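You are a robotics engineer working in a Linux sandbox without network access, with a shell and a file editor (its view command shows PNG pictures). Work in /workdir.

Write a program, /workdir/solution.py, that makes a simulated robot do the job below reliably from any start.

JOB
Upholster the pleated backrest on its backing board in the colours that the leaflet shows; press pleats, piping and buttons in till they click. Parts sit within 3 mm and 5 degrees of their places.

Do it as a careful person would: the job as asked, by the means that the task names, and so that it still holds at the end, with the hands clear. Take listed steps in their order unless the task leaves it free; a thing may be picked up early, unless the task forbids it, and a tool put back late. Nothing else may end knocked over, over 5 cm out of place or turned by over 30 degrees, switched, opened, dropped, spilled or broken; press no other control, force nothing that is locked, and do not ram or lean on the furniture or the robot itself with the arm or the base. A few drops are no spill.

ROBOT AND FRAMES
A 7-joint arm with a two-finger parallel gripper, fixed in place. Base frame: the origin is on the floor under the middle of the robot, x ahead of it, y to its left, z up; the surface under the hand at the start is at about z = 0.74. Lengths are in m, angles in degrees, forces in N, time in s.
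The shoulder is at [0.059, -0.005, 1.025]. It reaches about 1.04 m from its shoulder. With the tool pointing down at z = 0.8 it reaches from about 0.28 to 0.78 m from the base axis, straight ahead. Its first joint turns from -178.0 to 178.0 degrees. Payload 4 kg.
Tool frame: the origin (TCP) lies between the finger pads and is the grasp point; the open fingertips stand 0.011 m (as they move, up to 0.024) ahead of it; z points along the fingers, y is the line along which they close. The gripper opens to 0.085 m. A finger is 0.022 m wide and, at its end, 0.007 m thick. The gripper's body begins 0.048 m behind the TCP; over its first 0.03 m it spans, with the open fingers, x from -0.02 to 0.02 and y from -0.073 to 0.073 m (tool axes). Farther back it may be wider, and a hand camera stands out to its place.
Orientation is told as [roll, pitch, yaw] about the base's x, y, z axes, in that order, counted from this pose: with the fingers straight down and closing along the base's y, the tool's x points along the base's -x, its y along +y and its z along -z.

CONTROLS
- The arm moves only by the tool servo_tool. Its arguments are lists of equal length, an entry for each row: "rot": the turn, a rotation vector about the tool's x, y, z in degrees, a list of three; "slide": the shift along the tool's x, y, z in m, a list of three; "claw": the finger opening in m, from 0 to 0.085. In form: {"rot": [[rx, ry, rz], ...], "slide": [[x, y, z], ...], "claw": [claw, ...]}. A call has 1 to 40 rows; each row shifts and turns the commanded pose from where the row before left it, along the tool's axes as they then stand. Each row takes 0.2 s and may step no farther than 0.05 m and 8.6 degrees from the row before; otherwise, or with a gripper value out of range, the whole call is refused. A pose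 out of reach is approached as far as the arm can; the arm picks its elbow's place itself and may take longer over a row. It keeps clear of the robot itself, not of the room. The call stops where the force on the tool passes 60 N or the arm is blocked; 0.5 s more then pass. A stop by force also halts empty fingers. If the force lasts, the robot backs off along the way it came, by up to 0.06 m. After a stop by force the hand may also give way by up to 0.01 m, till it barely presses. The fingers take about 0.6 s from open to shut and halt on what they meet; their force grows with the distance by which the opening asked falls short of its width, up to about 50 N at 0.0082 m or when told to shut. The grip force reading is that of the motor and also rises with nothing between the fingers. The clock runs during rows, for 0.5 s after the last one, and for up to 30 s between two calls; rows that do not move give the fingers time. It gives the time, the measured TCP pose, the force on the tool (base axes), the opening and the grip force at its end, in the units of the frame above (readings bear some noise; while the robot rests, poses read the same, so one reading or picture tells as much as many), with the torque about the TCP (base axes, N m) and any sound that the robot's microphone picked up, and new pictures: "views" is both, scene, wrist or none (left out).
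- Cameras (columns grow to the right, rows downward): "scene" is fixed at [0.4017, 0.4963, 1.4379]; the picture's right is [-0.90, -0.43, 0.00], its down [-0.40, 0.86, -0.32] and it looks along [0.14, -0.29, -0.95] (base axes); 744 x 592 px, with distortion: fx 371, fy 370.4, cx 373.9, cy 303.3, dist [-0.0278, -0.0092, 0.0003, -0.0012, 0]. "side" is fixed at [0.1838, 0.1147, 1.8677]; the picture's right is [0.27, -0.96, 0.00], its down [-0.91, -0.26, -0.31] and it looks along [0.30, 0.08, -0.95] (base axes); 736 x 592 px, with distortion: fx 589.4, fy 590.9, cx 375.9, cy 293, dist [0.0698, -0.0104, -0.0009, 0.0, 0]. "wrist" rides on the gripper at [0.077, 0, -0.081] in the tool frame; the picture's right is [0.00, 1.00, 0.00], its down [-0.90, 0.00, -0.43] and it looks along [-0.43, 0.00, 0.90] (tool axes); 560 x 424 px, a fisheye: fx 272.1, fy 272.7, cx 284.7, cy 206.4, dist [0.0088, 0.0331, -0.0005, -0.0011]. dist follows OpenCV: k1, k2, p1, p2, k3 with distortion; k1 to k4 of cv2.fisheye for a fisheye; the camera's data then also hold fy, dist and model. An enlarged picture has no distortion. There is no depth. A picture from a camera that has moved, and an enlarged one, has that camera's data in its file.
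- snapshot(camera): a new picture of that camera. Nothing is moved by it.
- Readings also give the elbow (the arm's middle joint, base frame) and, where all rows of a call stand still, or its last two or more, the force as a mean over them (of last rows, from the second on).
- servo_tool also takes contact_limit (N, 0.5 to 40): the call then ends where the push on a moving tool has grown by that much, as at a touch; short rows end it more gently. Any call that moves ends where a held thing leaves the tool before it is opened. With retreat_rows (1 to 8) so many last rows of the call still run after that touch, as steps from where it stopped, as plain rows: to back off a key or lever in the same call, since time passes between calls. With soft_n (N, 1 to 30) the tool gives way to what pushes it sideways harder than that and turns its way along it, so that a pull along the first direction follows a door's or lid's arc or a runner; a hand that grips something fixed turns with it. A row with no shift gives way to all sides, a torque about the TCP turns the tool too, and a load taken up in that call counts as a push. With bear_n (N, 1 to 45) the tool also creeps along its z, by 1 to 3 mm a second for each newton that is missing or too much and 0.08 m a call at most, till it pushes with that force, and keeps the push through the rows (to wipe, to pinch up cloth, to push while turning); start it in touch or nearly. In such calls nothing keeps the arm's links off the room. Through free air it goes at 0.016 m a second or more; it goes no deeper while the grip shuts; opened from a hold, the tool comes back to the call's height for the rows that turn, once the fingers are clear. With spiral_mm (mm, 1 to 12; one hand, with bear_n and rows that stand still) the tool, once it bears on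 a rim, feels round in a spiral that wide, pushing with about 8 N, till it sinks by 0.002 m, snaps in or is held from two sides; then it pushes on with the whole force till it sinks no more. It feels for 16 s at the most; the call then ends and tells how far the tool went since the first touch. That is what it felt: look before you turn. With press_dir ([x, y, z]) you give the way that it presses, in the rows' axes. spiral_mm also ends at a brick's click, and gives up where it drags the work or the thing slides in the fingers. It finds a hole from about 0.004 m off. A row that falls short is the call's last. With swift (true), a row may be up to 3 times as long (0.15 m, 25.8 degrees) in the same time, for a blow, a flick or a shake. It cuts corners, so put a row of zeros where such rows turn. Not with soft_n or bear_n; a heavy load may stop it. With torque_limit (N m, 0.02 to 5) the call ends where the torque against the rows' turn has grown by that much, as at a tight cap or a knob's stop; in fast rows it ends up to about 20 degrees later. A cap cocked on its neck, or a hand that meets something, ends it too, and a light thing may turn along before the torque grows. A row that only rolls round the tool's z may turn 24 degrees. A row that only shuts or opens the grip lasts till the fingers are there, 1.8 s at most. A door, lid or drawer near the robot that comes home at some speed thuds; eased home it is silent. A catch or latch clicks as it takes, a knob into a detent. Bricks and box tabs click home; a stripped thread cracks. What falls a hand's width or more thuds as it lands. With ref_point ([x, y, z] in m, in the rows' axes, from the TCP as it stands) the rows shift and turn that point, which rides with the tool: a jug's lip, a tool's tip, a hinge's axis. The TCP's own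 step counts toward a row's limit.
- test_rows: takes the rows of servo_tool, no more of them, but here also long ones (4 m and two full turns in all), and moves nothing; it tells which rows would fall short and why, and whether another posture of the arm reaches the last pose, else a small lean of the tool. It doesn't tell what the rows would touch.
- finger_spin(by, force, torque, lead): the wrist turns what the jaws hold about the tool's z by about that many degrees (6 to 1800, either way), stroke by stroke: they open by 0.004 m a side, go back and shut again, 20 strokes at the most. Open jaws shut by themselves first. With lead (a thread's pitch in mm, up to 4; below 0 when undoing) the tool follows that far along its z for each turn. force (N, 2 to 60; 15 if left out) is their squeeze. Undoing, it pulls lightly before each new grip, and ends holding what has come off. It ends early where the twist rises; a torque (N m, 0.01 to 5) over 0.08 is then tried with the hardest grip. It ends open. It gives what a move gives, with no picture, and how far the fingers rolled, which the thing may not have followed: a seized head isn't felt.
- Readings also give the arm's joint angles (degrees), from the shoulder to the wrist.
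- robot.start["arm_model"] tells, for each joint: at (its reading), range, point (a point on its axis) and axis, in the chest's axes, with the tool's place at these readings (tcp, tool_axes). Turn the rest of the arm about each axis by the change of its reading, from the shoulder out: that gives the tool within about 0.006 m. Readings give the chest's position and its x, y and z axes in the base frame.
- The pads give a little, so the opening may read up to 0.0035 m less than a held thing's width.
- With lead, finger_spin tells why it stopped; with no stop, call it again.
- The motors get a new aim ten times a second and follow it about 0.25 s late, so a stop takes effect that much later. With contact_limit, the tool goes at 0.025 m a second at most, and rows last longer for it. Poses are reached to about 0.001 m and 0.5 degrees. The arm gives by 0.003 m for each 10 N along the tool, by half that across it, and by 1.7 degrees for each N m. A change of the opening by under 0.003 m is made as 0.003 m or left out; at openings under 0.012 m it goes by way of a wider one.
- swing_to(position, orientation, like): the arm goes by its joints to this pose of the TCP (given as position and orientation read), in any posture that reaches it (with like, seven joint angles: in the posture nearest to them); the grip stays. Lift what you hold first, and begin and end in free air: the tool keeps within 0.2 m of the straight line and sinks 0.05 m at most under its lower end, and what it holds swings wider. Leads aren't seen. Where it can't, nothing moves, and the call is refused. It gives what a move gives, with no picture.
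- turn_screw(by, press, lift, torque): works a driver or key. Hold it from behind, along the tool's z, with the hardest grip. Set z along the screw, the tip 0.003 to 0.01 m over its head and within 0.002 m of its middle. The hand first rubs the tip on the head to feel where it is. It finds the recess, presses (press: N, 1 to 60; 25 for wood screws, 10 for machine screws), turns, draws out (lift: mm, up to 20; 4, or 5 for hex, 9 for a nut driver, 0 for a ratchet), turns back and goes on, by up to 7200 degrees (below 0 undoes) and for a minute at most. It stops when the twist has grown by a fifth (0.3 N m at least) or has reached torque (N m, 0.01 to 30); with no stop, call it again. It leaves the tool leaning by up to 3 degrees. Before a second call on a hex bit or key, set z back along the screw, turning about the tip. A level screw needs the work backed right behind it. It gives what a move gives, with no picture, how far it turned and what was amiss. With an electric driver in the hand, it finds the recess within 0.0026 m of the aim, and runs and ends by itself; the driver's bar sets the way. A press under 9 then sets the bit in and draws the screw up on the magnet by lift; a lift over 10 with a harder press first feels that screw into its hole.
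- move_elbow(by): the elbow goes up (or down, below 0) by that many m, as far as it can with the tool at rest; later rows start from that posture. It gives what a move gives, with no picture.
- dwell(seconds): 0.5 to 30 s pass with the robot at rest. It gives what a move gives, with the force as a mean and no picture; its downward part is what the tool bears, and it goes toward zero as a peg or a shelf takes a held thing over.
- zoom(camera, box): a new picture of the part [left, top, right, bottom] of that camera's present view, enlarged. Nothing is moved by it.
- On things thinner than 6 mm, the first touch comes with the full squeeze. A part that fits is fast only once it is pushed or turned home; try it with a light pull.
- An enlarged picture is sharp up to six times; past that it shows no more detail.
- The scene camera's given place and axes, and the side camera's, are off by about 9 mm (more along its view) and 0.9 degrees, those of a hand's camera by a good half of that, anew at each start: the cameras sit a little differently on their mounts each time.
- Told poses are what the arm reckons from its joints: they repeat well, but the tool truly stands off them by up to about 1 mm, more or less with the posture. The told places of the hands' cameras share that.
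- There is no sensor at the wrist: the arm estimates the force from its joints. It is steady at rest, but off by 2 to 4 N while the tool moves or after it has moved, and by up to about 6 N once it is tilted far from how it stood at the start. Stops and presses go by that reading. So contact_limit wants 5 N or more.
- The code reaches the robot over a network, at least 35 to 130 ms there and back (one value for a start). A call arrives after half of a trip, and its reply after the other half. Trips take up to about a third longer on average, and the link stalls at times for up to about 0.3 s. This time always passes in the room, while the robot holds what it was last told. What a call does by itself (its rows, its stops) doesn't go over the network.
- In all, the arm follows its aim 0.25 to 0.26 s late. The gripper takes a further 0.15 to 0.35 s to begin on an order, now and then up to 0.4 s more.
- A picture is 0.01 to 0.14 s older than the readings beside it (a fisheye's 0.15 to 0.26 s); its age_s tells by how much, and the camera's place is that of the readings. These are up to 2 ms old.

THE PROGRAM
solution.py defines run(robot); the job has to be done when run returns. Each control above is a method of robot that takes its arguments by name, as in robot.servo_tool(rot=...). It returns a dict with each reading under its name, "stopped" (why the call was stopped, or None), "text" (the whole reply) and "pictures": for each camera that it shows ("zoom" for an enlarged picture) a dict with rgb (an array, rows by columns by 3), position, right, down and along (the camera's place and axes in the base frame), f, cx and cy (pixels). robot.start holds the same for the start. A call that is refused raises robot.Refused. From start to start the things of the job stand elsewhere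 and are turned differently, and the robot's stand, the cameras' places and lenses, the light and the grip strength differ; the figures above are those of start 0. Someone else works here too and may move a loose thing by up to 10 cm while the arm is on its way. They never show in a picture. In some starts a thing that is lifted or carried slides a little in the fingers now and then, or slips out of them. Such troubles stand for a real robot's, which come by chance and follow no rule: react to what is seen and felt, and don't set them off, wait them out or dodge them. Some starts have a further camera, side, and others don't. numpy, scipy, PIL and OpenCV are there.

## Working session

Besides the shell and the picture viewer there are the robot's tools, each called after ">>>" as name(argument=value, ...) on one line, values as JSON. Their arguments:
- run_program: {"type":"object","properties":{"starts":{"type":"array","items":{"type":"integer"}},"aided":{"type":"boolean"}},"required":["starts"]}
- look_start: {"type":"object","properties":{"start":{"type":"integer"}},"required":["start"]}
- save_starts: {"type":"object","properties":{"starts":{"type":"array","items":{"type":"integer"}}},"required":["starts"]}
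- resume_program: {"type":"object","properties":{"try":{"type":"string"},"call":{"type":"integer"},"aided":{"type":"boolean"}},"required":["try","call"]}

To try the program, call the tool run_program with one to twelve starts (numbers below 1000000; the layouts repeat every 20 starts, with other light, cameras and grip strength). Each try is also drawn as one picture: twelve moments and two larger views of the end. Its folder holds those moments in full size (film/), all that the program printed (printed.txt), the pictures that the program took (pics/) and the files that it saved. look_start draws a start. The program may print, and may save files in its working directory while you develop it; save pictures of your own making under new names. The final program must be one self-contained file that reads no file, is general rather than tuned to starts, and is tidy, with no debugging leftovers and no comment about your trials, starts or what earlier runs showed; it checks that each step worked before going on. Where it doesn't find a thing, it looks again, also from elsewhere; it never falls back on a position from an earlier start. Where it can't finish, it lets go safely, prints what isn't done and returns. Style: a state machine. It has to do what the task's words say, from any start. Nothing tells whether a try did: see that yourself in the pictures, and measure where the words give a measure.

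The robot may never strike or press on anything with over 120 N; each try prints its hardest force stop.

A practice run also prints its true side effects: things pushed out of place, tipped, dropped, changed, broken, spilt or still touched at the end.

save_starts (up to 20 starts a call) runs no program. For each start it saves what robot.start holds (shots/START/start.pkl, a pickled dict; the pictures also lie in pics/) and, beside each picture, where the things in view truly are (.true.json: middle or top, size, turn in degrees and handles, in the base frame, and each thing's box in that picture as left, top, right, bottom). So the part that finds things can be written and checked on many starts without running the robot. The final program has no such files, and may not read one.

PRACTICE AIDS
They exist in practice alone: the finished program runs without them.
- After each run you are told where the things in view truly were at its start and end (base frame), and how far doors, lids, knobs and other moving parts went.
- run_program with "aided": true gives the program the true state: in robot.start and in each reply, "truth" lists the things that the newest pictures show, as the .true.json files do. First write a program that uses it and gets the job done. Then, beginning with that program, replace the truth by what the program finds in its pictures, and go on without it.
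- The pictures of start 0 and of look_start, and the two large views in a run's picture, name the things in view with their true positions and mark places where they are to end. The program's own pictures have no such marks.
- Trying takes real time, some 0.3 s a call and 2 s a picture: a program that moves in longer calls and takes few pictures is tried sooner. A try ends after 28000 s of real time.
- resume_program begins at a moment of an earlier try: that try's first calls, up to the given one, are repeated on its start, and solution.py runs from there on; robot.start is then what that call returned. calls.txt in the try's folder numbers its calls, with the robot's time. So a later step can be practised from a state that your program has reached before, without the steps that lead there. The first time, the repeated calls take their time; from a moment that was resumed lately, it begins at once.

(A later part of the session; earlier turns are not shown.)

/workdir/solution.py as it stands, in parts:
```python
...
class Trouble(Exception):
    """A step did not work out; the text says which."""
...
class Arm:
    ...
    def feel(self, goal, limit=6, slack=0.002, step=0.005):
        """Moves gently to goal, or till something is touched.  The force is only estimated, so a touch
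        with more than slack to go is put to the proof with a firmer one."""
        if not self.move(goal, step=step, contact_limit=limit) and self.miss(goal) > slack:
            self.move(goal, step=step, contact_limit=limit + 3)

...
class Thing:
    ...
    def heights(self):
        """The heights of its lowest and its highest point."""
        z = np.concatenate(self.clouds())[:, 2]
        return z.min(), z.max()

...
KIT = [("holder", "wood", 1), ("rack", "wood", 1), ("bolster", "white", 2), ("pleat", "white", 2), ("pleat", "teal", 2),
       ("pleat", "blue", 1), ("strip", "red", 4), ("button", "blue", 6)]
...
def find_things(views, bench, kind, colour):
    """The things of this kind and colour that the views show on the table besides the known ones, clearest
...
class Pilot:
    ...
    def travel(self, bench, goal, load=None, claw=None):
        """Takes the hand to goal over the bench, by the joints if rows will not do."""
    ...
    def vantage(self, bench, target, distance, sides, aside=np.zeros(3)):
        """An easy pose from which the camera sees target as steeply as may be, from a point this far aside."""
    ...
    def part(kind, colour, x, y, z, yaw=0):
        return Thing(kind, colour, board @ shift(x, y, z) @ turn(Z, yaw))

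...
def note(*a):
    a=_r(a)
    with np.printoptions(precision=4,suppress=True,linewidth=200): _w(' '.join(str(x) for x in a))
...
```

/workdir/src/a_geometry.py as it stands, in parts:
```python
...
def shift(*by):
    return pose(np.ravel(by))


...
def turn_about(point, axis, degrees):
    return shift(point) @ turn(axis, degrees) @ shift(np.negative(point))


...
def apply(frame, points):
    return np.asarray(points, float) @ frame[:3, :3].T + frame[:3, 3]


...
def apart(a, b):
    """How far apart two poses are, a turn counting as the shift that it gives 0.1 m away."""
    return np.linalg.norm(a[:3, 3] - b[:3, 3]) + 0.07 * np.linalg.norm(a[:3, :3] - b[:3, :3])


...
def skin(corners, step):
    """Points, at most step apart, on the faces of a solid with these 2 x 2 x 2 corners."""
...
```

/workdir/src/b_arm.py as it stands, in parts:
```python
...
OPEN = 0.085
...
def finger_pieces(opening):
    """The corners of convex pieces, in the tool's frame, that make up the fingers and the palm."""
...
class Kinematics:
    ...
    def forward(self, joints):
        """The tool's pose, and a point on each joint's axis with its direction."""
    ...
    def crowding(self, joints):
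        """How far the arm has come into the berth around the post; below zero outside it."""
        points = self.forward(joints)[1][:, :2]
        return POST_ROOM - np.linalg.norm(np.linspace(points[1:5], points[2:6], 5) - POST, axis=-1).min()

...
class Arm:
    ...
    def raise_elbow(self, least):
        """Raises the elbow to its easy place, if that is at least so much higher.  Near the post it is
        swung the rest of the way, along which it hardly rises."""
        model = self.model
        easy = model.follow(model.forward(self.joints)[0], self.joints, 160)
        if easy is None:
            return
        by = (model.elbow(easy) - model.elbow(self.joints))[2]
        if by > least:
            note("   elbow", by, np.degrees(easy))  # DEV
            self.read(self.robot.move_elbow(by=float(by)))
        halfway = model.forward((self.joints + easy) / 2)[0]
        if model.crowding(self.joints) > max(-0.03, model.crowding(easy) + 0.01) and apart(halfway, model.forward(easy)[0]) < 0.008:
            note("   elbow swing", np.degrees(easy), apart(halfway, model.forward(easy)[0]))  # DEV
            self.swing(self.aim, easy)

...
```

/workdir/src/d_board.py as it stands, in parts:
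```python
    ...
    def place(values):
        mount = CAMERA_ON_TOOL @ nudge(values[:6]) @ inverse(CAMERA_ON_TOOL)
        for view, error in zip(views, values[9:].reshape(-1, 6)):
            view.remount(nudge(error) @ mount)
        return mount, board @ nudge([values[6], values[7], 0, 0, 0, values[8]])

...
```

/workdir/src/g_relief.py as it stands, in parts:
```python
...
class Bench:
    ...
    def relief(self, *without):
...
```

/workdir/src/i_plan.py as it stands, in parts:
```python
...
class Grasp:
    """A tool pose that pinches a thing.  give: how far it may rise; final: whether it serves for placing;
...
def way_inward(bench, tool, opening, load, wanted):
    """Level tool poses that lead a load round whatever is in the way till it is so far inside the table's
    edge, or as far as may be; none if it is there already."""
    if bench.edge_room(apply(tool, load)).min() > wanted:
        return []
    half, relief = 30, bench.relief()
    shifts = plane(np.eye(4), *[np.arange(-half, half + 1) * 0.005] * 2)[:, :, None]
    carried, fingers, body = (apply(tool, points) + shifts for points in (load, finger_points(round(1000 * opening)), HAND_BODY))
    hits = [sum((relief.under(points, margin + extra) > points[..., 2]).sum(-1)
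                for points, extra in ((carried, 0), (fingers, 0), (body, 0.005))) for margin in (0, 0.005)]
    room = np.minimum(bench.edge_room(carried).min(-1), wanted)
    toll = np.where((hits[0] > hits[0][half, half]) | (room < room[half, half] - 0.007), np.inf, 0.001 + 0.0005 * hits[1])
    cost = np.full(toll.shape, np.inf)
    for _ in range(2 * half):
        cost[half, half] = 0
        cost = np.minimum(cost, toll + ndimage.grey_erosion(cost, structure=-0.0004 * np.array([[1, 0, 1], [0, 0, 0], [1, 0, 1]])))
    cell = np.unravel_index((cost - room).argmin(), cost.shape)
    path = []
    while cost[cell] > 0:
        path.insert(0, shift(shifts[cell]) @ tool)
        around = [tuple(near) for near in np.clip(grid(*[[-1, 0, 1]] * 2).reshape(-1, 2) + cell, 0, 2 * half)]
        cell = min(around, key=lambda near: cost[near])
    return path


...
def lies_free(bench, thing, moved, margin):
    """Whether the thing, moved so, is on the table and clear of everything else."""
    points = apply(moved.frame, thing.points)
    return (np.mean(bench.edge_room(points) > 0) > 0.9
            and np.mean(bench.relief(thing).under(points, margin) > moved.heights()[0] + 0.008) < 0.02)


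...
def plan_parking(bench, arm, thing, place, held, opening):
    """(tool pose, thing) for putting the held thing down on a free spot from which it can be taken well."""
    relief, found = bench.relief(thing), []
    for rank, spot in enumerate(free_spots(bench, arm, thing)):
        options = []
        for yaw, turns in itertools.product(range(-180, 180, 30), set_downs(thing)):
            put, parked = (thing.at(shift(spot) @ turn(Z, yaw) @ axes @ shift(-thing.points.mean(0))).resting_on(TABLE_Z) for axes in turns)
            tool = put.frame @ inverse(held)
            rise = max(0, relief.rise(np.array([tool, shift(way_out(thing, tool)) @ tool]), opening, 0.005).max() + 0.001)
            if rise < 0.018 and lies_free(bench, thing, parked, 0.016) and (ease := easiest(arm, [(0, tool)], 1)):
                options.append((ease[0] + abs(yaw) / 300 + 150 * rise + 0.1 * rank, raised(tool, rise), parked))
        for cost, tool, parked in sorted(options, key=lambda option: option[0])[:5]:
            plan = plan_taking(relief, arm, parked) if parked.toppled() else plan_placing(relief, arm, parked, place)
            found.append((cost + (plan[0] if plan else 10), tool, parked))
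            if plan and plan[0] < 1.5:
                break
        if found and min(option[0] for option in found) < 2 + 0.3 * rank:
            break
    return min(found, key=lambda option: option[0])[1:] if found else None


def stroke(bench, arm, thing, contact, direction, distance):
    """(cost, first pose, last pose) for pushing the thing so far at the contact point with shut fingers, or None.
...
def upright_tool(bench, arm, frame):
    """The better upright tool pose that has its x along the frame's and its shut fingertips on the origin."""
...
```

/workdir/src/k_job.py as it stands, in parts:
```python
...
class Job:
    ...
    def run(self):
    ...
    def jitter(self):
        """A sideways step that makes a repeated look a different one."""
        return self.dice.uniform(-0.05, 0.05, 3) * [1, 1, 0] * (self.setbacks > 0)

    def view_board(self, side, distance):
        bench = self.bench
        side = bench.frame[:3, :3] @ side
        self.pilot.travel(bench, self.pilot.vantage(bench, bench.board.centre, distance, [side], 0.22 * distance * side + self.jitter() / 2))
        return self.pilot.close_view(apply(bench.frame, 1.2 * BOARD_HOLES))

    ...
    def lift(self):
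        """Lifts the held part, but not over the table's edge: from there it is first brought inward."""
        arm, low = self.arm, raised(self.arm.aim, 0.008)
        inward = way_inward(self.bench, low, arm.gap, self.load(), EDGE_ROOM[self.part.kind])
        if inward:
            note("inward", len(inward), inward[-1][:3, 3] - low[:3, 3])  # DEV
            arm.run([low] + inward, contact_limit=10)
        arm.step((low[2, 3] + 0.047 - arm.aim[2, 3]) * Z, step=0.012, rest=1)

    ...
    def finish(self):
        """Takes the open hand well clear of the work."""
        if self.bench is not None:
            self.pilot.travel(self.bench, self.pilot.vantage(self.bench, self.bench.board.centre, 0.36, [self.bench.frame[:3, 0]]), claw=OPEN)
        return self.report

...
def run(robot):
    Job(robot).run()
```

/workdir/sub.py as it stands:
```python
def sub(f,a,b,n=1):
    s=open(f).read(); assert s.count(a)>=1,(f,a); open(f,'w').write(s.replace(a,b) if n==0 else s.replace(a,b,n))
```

```bash
cd /workdir && grep -c "blocked" runs/03*/log.txt | grep -v ":0"; grep -n -B8 -A14 "blocked" runs/036_start133/log.txt | cut -c1-260 | head -60; grep -n -B6 -A8 "blocked" runs/033_start116/log.txt | cut -c1-260 | head -40
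```

```text
runs/033_start116/log.txt:2
runs/036_start133/log.txt:1
652-STEP 10 place strip [0.099, -0.704, 0.754] {'width': 0.033, 'give': 0.0035, 'final': True, 'skew': 0, 'cost': 2.5001, 'opening': 0.036} [0.099, 0.098, -0.99]
653-== grip
654-   > t624.1 [0.0578, -0.6664, 0.8267] [8.0, -0.1, -44.9] F[0.2, -1.5, 1.2] gap 0.0363 q[-88, 67, 19, 34, -22, 87, -126] mean force: [0.23, -1.47, 0.84]
655-   e [0.2, -0.4, -0.2] [-0.0, -0.1, -0.2]
656-   > t627.0 [0.0576, -0.6673, 0.7736] [7.9, -0.1, -45.0] F[0.0, -3.0, 1.2] gap 0.0363 q[-88, 70, 18, 37, -23, 81, -125] 
657-   e [-0.0, -1.3, -0.2] [0.1, -0.1, -0.1]
658-   > t632.5 [0.0569, -0.6675, 0.7732] [7.6, -0.1, -44.9] F[-0.9, -4.9, 0.5] gap 0.0352 q[-88, 70, 19, 37, -23, 81, -125] mean force: [-0.75, -4.79, 0.44]
659-   e [-0.7, -1.1, -0.5] [0.4, -0.1, -0.2]
660:   > t634.8 [0.0567, -0.668, 0.7736] [8.8, 0.3, -44.9] F[-0.3, -3.1, -2.1] gap 0.0352 q[-88, 72, 19, 34, -23, 84, -125] stops so far: 1 | stopped in row 6: the arm was blocked (hand on something outside); the commanded pose is now the measured one
661-   e [-0.7, -1.3, -11.0] [-0.9, 0.3, -0.1]
662-keep 41 hand 634.8
663-in hand strip [[[0.737, 0.73, 0.022], [1.7, -0.2, 0.5], [15.7, 0.8]], [[-2.9, 0.9, 0.9], [2.4, -6.0, 0.6], [19.2, 1.0]]]
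664-== carry
665-   > t644.9 [0.2014, -0.4537, 0.8384] [26.3, -27.7, 128.1] F[0.8, -1.3, -4.0] gap 0.0329 q[-56, 52, -2, 77, 29, 79, -4] stops so far: 1
666-   e [-0.1, 0.3, 3.8] [0.4, -0.0, -0.5]
667-   > t653.5 [0.2514, -0.3155, 0.8272] [-54.9, 0.2, -43.9] F[-0.3, -1.5, -1.8] gap 0.0329 q[-41, 53, -30, 117, 69, 82, 95] mean force: [-0.01, -1.57, -1.74] | stops so far: 1
668-   e [-0.9, 0.4, 1.7] [-0.4, -0.0, -0.3]
669-   elbow 0.0273 [-21.5, 47.5, -1.8, 117.6, 58.8, 63.1, 105.0]
670-   > t655.0 [0.2518, -0.3155, 0.827] [-54.9, 0.1, -43.9] F[-0.7, -0.2, -0.6] gap 0.0329 q[-30, 49, -14, 117, 63, 71, 100] stops so far: 1
671-keep 42 hand 655.0
672-in hand strip [[[-3.4, -0.5, -0.4], [-0.2, 1.0, -1.1], [10.6, 0.6]], [[-5.3, -0.3, 8.2], [-0.8, 6.8, -1.1], [15.2, 0.8]]]
673-== insert
674-   > t657.2 [0.2495, -0.3248, 0.8273] [-55.0, -1.3, -43.9] F[0.2, -0.5, -2.5] gap 0.0329 q[-31, 49, -13, 118, 65, 70, 99] mean force: [-0.01, -0.52, -2.43] | stops so far: 1
20-   elbow 0.0033 [81.5, 30.4, 0.8, 77.2, 7.1, 62.9, -40.9]
21-   > t16.3 [0.1828, 0.5516, 0.9889] [-0.5, 11.5, -137.4] F[-0.2, 0.9, -0.2] gap 0.0853 q[93, 31, 21, 78, -5, 63, -32] 
22-   > t17.3 [0.1519, 0.5187, 0.987] [0.0, 12.0, -135.8] F[-0.7, -0.1, -1.6] gap 0.0853 q[96, 26, 17, 86, 0, 59, -36] 
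23-   e [-0.1, 0.1, -0.2] [-0.2, -0.0, -0.2]
24-   elbow 0.0016 [84.8, 25.8, 0.7, 85.4, 8.5, 59.8, -43.7]
25-   > t18.3 [0.152, 0.5187, 0.987] [0.0, 11.9, -135.8] F[-0.6, 0.0, -1.8] gap 0.0853 q[95, 26, 17, 86, 0, 60, -36] 
26:   > t19.3 [0.1497, 0.5169, 0.9869] [0.0, 11.8, -135.8] F[0.1, 0.8, -0.3] gap 0.0853 q[96, 26, 17, 86, 0, 60, -37] stops so far: 1 | stopped in row 2: the arm was blocked (arm near the robot's body); the commanded pose is now the measured one
27-   e [12.8, 15.9, 0.6] [-0.2, -0.7, 0.8]
28:TROUBLE the hand was stopped on its way: stopped in row 2: the arm was blocked (arm near the robot's body); the commanded pose is now the measured one
29-== recover
30-   > t20.1 [0.1503, 0.5168, 0.9865] [0.1, 11.8, -135.9] F[-0.2, 1.3, -0.4] gap 0.0853 q[96, 26, 17, 86, 0, 60, -37] mean force: [-0.19, 1.27, -0.32] | stops so far: 1
31-   e [0.6, -0.1, -0.4] [-0.3, -0.6, 0.8]
32-== locate
33-   > t21.6 [0.2409, 0.4813, 1.1001] [0.0, 11.3, -146.9] F[-0.8, 1.0, -1.6] gap 0.0853 q[86, 22, 20, 72, -1, 79, -35] stops so far: 1
34-   e [1.3, -0.6, 0.1] [-0.1, -0.5, 0.8]
35-== calibrate
36-   > t24.3 [0.2882, 0.4433, 1.0706] [0.3, 8.6, -161.1] F[-0.8, -0.5, -0.3] gap 0.0853 q[82, 22, 23, 76, -3, 77, -41] stops so far: 1
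```

```bash
cd /workdir && python3 - <<'E'
from sub import sub
sub('src/k_job.py','''        if inward:
            note("inward", len(inward), inward[-1][:3, 3] - low[:3, 3])  # DEV
            arm.run([low] + inward, contact_limit=10)
''','''        arm.feel(low, 20, slack=0.004)
        if arm.tool[2, 3] < low[2, 3] - 0.005:
            self.held = None
            raise Trouble(f"the {self.part.kind} does not come free")
        if inward:
            note("inward", len(inward), inward[-1][:3, 3] - low[:3, 3])  # DEV
            arm.run(inward, contact_limit=10)
''')
E
python3 build.py final && awk 'length>130{print FILENAME": "FNR": "$0}' solution.py; python3 build.py dev; cat build.py
```

```text
2172 lines
solution.py: 322:         if model.crowding(self.joints) > max(-0.03, model.crowding(easy) + 0.01) and apart(halfway, model.forward(easy)[0]) < 0.008:
solution.py: 946:     return np.concatenate([skin(piece, 0.006 if number < 4 else 0.011) for number, piece in enumerate(finger_pieces(millimetres / 1000))])
solution.py: 1326:         yield Grasp(turn_about(button.centre, Z, skew) @ tool @ shift(0.004 * final + offset, 0, 0), 0.022, 0.0055, cost, final, skew)
solution.py: 1329:             yield Grasp(turn_about(button.centre + down * shank, Z, skew) @ tool @ shift(0.008 * np.clip(pitch / 30, -1, 1), 0, 0),
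solution.py: 1457:         cost = np.minimum(cost, toll + ndimage.grey_erosion(cost, structure=-0.0004 * np.array([[1, 0, 1], [0, 0, 0], [1, 0, 1]])))
solution.py: 1514:             put, parked = (thing.at(shift(spot) @ turn(Z, yaw) @ axes @ shift(-thing.points.mean(0))).resting_on(TABLE_Z) for axes in turns)
solution.py: 1536:     for yaw, lean, level in itertools.product(range(0, 360, 90), (0, 15, 30, 45, 52, 58, 64), (thing.heights()[0] + 0.0015, edge - 0.0045)):
solution.py: 1580:             push = all(lies_free(bench, thing, step, 0) for step in steps) and stroke(bench, arm, thing, contact, direction, distance)
solution.py: 1674:     colours = max(itertools.permutations([colour for kind, colour, count in KIT for _ in range(count) if kind == "pleat"]), key=clarity)
solution.py: 1711:     nearby = sorted(find_things(views, bench, thing.kind, thing.colour), key=lambda other: np.linalg.norm(other.centre - thing.centre))
solution.py: 1823:         self.pilot.travel(bench, self.pilot.vantage(bench, bench.board.centre, distance, [side], 0.22 * distance * side + self.jitter() / 2))
solution.py: 1830:             self.pilot.travel(bench, self.pilot.vantage(bench, apply(bench.frame, [x, y, 0]) + self.jitter(), 0.33, sides), claw=OPEN)
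solution.py: 2069:         first = upright_tool(self.bench, self.arm, place.frame @ shift(run_up + np.sign(out) * (place.half[0] + 0.0108), 0, 0.0125))
solution.py: 2159:             self.pilot.travel(self.bench, self.pilot.vantage(self.bench, self.bench.board.centre, 0.36, [self.bench.frame[:3, 0]]), claw=OPEN)
2228 lines
import sys,glob,re
# build.py final | dev [upto] [extra.py]
mode=sys.argv[1]; upto=sys.argv[2] if len(sys.argv)>2 else 'z'
code=''.join(open(f).read() for f in sorted(glob.glob('src/*.py')) if f.split('/')[-1][0]<=upto)
if mode=='final':
    code=''.join(l for l in code.splitlines(True) if not l.rstrip().endswith('# DEV')).rstrip()+'\n'
else:
    code+=open('devtools.py').read()
    for f in sys.argv[3:]: code+=open(f).read()
open('solution.py','w').write(code); compile(code,'solution.py','exec'); print(len(code.splitlines()),'lines')
```

```bash
cd /workdir && python3 - <<'E'
from sub import sub
sub('src/b_arm.py','''        halfway = model.forward((self.joints + easy) / 2)[0]
        if model.crowding(self.joints) > max(-0.03, model.crowding(easy) + 0.01) and apart(halfway, model.forward(easy)[0]) < 0.008:
            note("   elbow swing", np.degrees(easy), apart(halfway, model.forward(easy)[0]))  # DEV
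''','''        bulge = apart(model.forward((self.joints + easy) / 2)[0], model.forward(easy)[0])
        if model.crowding(self.joints) > max(-0.03, model.crowding(easy) + 0.01) and bulge < 0.008:
            note("   elbow swing", np.degrees(easy), bulge)  # DEV
''')
sub('src/g_relief.py','''    return np.concatenate([skin(piece, 0.006 if number < 4 else 0.011) for number, piece in enumerate(finger_pieces(millimetres / 1000))])
''','''    pieces = finger_pieces(millimetres / 1000)
    return np.concatenate([skin(piece, 0.006 if number < 4 else 0.011) for number, piece in enumerate(pieces)])
''')
sub('src/i_plan.py','''        yield Grasp(turn_about(button.centre, Z, skew) @ tool @ shift(0.004 * final + offset, 0, 0), 0.022, 0.0055, cost, final, skew)
''','''        tool = turn_about(button.centre, Z, skew) @ tool @ shift(0.004 * final + offset, 0, 0)
        yield Grasp(tool, 0.022, 0.0055, cost, final, skew)
''')
sub('src/i_plan.py','''            yield Grasp(turn_about(button.centre + down * shank, Z, skew) @ tool @ shift(0.008 * np.clip(pitch / 30, -1, 1), 0, 0),
                        0.006, 0.0025, cost + 0.5 + 20 * down, skew=skew)
''','''            tool = turn_about(button.centre + down * shank, Z, skew) @ tool @ shift(0.008 * np.clip(pitch / 30, -1, 1), 0, 0)
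            yield Grasp(tool, 0.006, 0.0025, cost + 0.5 + 20 * down, skew=skew)
''')
sub('src/i_plan.py','''    cost = np.full(toll.shape, np.inf)
''','''    cost, corners = np.full(toll.shape, np.inf), np.array([[1, 0, 1], [0, 0, 0], [1, 0, 1]])
''')
sub('src/i_plan.py','''structure=-0.0004 * np.array([[1, 0, 1], [0, 0, 0], [1, 0, 1]])))''','''structure=-0.0004 * corners))''')
sub('src/i_plan.py','''    relief, found = bench.relief(thing), []
    for rank''','''    relief, centred, found = bench.relief(thing), shift(-thing.points.mean(0)), []
    for rank''')
sub('src/i_plan.py','''@ axes @ shift(-thing.points.mean(0))).resting_on''','''@ axes @ centred).resting_on''')
sub('src/i_plan.py','''    for yaw, lean, level in itertools.product(range(0, 360, 90), (0, 15, 30, 45, 52, 58, 64), (thing.heights()[0] + 0.0015, edge - 0.0045)):
''','''    levels = thing.heights()[0] + 0.0015, edge - 0.0045
    for yaw, lean, level in itertools.product(range(0, 360, 90), (0, 15, 30, 45, 52, 58, 64), levels):
''')
sub('src/i_plan.py','''            push = all(lies_free(bench, thing, step, 0) for step in steps) and stroke(bench, arm, thing, contact, direction, distance)
''','''            clear = all(lies_free(bench, thing, step, 0) for step in steps)
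            push = clear and stroke(bench, arm, thing, contact, direction, distance)
''')
sub('src/j_look.py','''    colours = max(itertools.permutations([colour for kind, colour, count in KIT for _ in range(count) if kind == "pleat"]), key=clarity)
''','''    at_hand = [colour for kind, colour, count in KIT for _ in range(count) if kind == "pleat"]
    colours = max(itertools.permutations(at_hand), key=clarity)
''')
sub('src/j_look.py','''    nearby = sorted(find_things(views, bench, thing.kind, thing.colour), key=lambda other: np.linalg.norm(other.centre - thing.centre))
    return (nearby or [None])[0], False
''','''    nearby = find_things(views, bench, thing.kind, thing.colour)
    return min(nearby, key=lambda other: np.linalg.norm(other.centre - thing.centre), default=None), False
''')
sub('src/k_job.py','''        self.pilot.travel(bench, self.pilot.vantage(bench, bench.board.centre, distance, [side], 0.22 * distance * side + self.jitter() / 2))
''','''        aside = 0.22 * distance * side + self.jitter() / 2
        self.pilot.travel(bench, self.pilot.vantage(bench, bench.board.centre, distance, [side], aside))
''')
sub('src/k_job.py','''            self.pilot.travel(bench, self.pilot.vantage(bench, apply(bench.frame, [x, y, 0]) + self.jitter(), 0.33, sides), claw=OPEN)
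''','''            target = apply(bench.frame, [x, y, 0]) + self.jitter()
            self.pilot.travel(bench, self.pilot.vantage(bench, target, 0.33, sides), claw=OPEN)
''')
sub('src/k_job.py','''        first = upright_tool(self.bench, self.arm, place.frame @ shift(run_up + np.sign(out) * (place.half[0] + 0.0108), 0, 0.0125))
''','''        behind = place.frame @ shift(run_up + np.sign(out) * (place.half[0] + 0.0108), 0, 0.0125)
        first = upright_tool(self.bench, self.arm, behind)
''')
sub('src/k_job.py','''        if self.bench is not None:
            self.pilot.travel(self.bench, self.pilot.vantage(self.bench, self.bench.board.centre, 0.36, [self.bench.frame[:3, 0]]), claw=OPEN)
''','''        bench = self.bench
        if bench is not None:
            self.pilot.travel(bench, self.pilot.vantage(bench, bench.board.centre, 0.36, [bench.frame[:3, 0]]), claw=OPEN)
''')
E
python3 build.py final && awk 'length>130{print FILENAME": "FNR": "$0}' solution.py; python3 -m pyflakes solution.py 2>&1 | head; python3 build.py dev; cat src/a_geometry.py src/d_board.py devtools.py
```

```text
2181 lines
python3.13: No module named pyflakes
2237 lines
"""Upholsters the pleated backrest: pleats, piping, bolsters and buttons, in the leaflet's order."""
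import copy
import functools
import heapq
import itertools

import cv2
import numpy as np
from scipy import ndimage
from scipy.optimize import least_squares
from scipy.spatial import ConvexHull
from scipy.spatial.transform import Rotation

# ---------------------------------------------------------------------------------------------
# Geometry.  Lengths are in m and angles in degrees; a pose is a 4 x 4 matrix in the base frame.
# ---------------------------------------------------------------------------------------------

X, Y, Z = np.eye(3)
TOOL_DOWN = np.diag([-1.0, 1.0, -1.0])


def unit(v):
    return np.asarray(v, float) / (np.linalg.norm(v) + 1e-12)


def pose(position=(0, 0, 0), axes=np.eye(3)):
    result = np.eye(4)
    result[:3, :3], result[:3, 3] = axes, position
    return result


def shift(*by):
    return pose(np.ravel(by))


def turn(axis, degrees):
    return pose(axes=cv2.Rodrigues(unit(axis) * np.radians(degrees))[0])


def turn_about(point, axis, degrees):
    return shift(point) @ turn(axis, degrees) @ shift(np.negative(point))


def raised(frame, by):
    return shift(0, 0, by) @ frame


def nudge(step):
    """The pose made of a shift step[:3] and a rotation vector step[3:] in radians."""
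    return pose(step[:3], Rotation.from_rotvec(step[3:6]).as_matrix())


def inverse(frame):
    return pose(-frame[:3, :3].T @ frame[:3, 3], frame[:3, :3].T)


def apply(frame, points):
    return np.asarray(points, float) @ frame[:3, :3].T + frame[:3, 3]


def rotation_between(a, b):
    """The rotation vector, in a's axes and in radians, that turns pose a into pose b."""
    return Rotation.from_matrix(a[:3, :3].T @ b[:3, :3]).as_rotvec()


def apart(a, b):
    """How far apart two poses are, a turn counting as the shift that it gives 0.1 m away."""
    return np.linalg.norm(a[:3, 3] - b[:3, 3]) + 0.07 * np.linalg.norm(a[:3, :3] - b[:3, :3])


def angle_between(a, b):
    return np.degrees(np.arccos(np.clip(unit(a) @ unit(b), -1, 1)))


def blend(a, b, share):
    axes = a[:3, :3] @ Rotation.from_rotvec(share * rotation_between(a, b)).as_matrix()
    return pose(a[:3, 3] + share * (b[:3, 3] - a[:3, 3]), axes)


def frame_from(position, x, z):
    """The pose at position whose z axis is z and whose x axis lies nearest to x."""
    z = unit(z)
    x = unit(x - z * np.dot(x, z))
    return pose(position, np.column_stack([x, np.cross(z, x), z]))


def grid(*ranges):
    return np.stack(np.meshgrid(*ranges, indexing="ij"), -1)


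def skin(corners, step):
    """Points, at most step apart, on the faces of a solid with these 2 x 2 x 2 corners."""
    points = np.reshape(corners, (2, 2, 2, 3))
    for axis in range(3):
        first, last = np.take(points, [0], axis), np.take(points, [1], axis)
        count = int(np.ceil(np.linalg.norm(last - first, axis=-1).max() / step)) + 1
        points = first + np.linspace(0, 1, count).reshape([-1 if k == axis else 1 for k in range(4)]) * (last - first)
    outside = np.ones(points.shape[:3], bool)
    outside[1:-1, 1:-1, 1:-1] = False
    return points[outside]


class Trouble(Exception):
    """A step did not work out; the text says which."""


# ---------------------------------------------------------------------------------------------
# The backing board.  Its frame lies on its face: x away from the robot, y along its long sides.
# ---------------------------------------------------------------------------------------------

TABLE_Z, BOARD_Z = 0.740, 0.752
BOARD_HALF = np.array([0.128, 0.160])
BOARD_HOLES = np.array([[x, y, 0] for x in (-0.098, 0.098) for y in (-0.1, 0, 0.1)])


def spot_board(views):
    """The board's rough frame, as a wooden rectangle on the green top, or None."""
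    cell = 0.006
    xs, ys = np.arange(-0.3, 1.1, cell), np.arange(-1.0, 1.0, cell)
    points = plane(np.eye(4), xs, ys, BOARD_Z)
    wood, green = np.zeros((2, len(xs), len(ys)), np.float32)
    for view in views:
        table = table_chroma([view])
        if table is not None:
            rgb = view.sample(cv2.blur(view.rgb, (3, 3)), points)
            tint, lit = chroma(rgb) - table, rgb[..., 1] > 60
            wood += lit & (tint[..., 0] > 0.28) & (tint[..., 0] < 0.8) & (tint[..., 1] < -0.1)
            green += lit & (np.linalg.norm(tint, axis=-1) < 0.1)
    wood, green = np.minimum(wood, 1), np.minimum(green, 1)
    around = grid(*[np.arange(-42, 43) * cell] * 2)
    best, board = 0.5, None
    for yaw in range(0, 180, 3):
        beyond = (np.abs(around @ turn(Z, yaw)[:2, :2]) - BOARD_HALF).max(-1)
        face, rim = np.float32(beyond < 0), np.float32((beyond > 0.004) & (beyond < 0.03))
        face, rim = face / face.sum(), rim / rim.sum()
        score = cv2.filter2D(wood, -1, face - rim) + cv2.filter2D(green, -1, 0.6 * rim - 2 * face)
        i, j = np.unravel_index(score.argmax(), score.shape)
        if score[i, j] > best:
            centre = np.array([xs[i], ys[j], BOARD_Z])
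            away = turn(Z, yaw)[:3, 0] @ centre > 0
            best, board = score[i, j], shift(centre) @ turn(Z, yaw if away else yaw + 180)
    return board


def dark_spots(view, frame, near, within, radius=0.0035):
    """Round dark holes in the frame's plane, no farther than within from near, the clearest first."""
    cell = 0.00025 if within < 0.02 else 0.0005
    steps = np.arange(-within - 3 * radius, within + 3 * radius, cell)
    points = plane(frame @ shift(near), steps, steps)
    light = view.sample(view.rgb[..., 0], points)
    off = np.linalg.norm(grid(*[np.arange(-int(2.2 * radius / cell), int(2.2 * radius / cell) + 1) * cell] * 2), axis=-1)
    core, ring = np.float32(off < 0.7 * radius), np.float32((off > 1.5 * radius) & (off < 2.1 * radius))
    inner = cv2.filter2D(light, -1, core / core.sum())
    outer = cv2.erode(cv2.blur(light, (5, 5)), ring.astype(np.uint8))
    contrast = (outer - inner) / (outer + 20)
    peaks = (contrast > 0.25) & (contrast == ndimage.maximum_filter(contrast, len(off)))
    half, spots = len(off) // 2, []
    for i, j in sorted(np.argwhere(peaks), key=lambda peak: -contrast[tuple(peak)]):
        if min(i, j) >= half and max(i, j) < len(steps) - half:
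            window = np.s_[i - half:i + half + 1, j - half:j + half + 1]
            darkness = (np.median(light[window][ring > 0]) - light[window]) / (outer[i, j] - inner[i, j])
            weight = np.clip(2.5 * darkness - 0.75, 0, 1) * (off < 1.6 * radius)
            spots.append(np.tensordot(weight, points[window], 2) / weight.sum())
    return spots


def match_holes(view, board, within):
    """The board's holes in this view: the numbers of those found, and their pixels."""
    found = [(number, spot) for number, hole in enumerate(BOARD_HOLES)
             for spot in dark_spots(view, board, hole, within)[:3]]
    holes = BOARD_HOLES[[number for number, _ in found]] @ [1, 1j, 0]
    spots = np.array([apply(inverse(board), spot) @ [1, 1j, 0] for _, spot in found])
    best = []
    for a, b in itertools.combinations(range(len(found)), 2):
        stretch = (spots[a] - spots[b]) / (holes[a] - holes[b]) if holes[a] != holes[b] else 0
        if abs(stretch - 1) < 5 * within:
            misses = np.abs(spots[a] + stretch * (holes - holes[a]) - spots)
            best = max(best, [found[k] for k in np.flatnonzero(misses < 0.002 + 0.1 * within)], key=len)
    return [number for number, _ in best], view.project(np.reshape([spot for _, spot in best], (-1, 3)))


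def calibrate(views, board):
    """Fits the hand camera's mounting error and the board's frame to the holes seen in these views,
    allowing each view the small error of the arm's own reckoning.  None if they do not agree."""
    def place(values):
        mount = CAMERA_ON_TOOL @ nudge(values[:6]) @ inverse(CAMERA_ON_TOOL)
        for view, error in zip(views, values[9:].reshape(-1, 6)):
            view.remount(nudge(error) @ mount)
        return mount, board @ nudge([values[6], values[7], 0, 0, 0, values[8]])

    def misses(values):
        frame = place(values)[1]
        return np.concatenate([(view.project(apply(frame, BOARD_HOLES[numbers])) - pixels).ravel() / 0.3
                               for view, (numbers, pixels) in zip(views, matches)] + [values / spread])

    spread = np.r_[[0.01] * 3, [0.012] * 3, [1] * 3, ([0.0008] * 3 + [0.002] * 3) * len(views)]
    values = np.zeros(len(spread))
    for within in (0.035, 0.012):
        frame = place(values)[1]
        matches = [match_holes(view, frame, within) for view in views]
        matches = [(numbers, pixels) if len(numbers) > 2 and (within < 0.02 or not view.fisheye) else ([], np.zeros((0, 2)))
                   for view, (numbers, pixels) in zip(views, matches)]
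        if sum(len(numbers) > 0 for numbers, _ in matches) < 2:
            return None
        values = least_squares(misses, values, loss="soft_l1", x_scale=np.minimum(spread, 0.01), max_nfev=25).x
    note("calibration", values[:6], "views", np.abs(values[9:].reshape(-1, 6)[:, :3]).max(1), [len(n) for n, _ in matches])  # DEV
    return place(values) if np.median(np.abs(misses(values))) < 2 else None



import pickle as _pk, os as _os
_LOG=[]; _N=[0]
def _w(s):
    with open('log.txt','a') as f: f.write(s+'\n')
def trace(arm,o):
    arm.clock=o['clock']
    t=[l for l in o['text'].split('\n') if not l.startswith(('clock','position','orient','wrist_f','ft_t','finger_g','gripper_f','joint','elbow','chest'))]
    _w(f"   > t{o['clock']} {o['position']} {o['orientation']} F{o['wrist_force']} gap {o['finger_gap']} q{[round(x) for x in o['joint angles']]} {' | '.join(t)[:160].replace('the force on the tool changed by as much as was asked; the commanded pose now lies on the row','touch').replace('s line, as far along as the tool got','')}")
def _r(x):
    if isinstance(x,(float,np.floating)): return round(float(x),4)
    if isinstance(x,np.integer): return int(x)
    if isinstance(x,np.ndarray): return [_r(k) for k in (x.round(1) if np.abs(x).max(initial=0)>1.01 else x.round(3))] if x.ndim else _r(float(x))
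    if isinstance(x,(list,tuple)): return [_r(k) for k in x]
    if isinstance(x,dict): return {k:_r(v) for k,v in x.items()}
    return x
def note(*a):
    a=_r(a)
    with np.printoptions(precision=4,suppress=True,linewidth=200): _w(' '.join(str(x) for x in a))
def keep(name,thing):
    _N[0]+=1
    with open(f'k{_N[0]:03d}_{name}.pkl','wb') as f: _pk.dump(thing,f)
def keep_state(job,name,views=()):
    b=job.bench; T=lambda ts:[(t.kind,t.colour,t.frame,getattr(t,'share',0)) for t in ts]
    if name=='stock': note('stock',[(t.kind[0]+t.colour[0],(apply(inverse(b.frame),t.centre)*1000).round().astype(int).tolist(),round(float(t.share),2)) for t in b.stands+b.loose])
    note('keep',_N[0]+1,name,job.arm.clock)
    keep(name,dict(frame=b.frame,table=b.table,ground=b.ground[::5,::5].copy(),things=T(b.stands+b.loose),placed=T(b.placed),mount=job.pilot.mount,tint=job.pilot.tint,
        part=job.part and T([job.part])[0],held=job.held,tool=job.arm.tool,joints=job.arm.joints,approach=job.approach,todo=job.todo and T(job.todo),
        views=[dict(v.__dict__,layers={},rgb=v.rgb.astype(np.uint8)) for v in views]))
```

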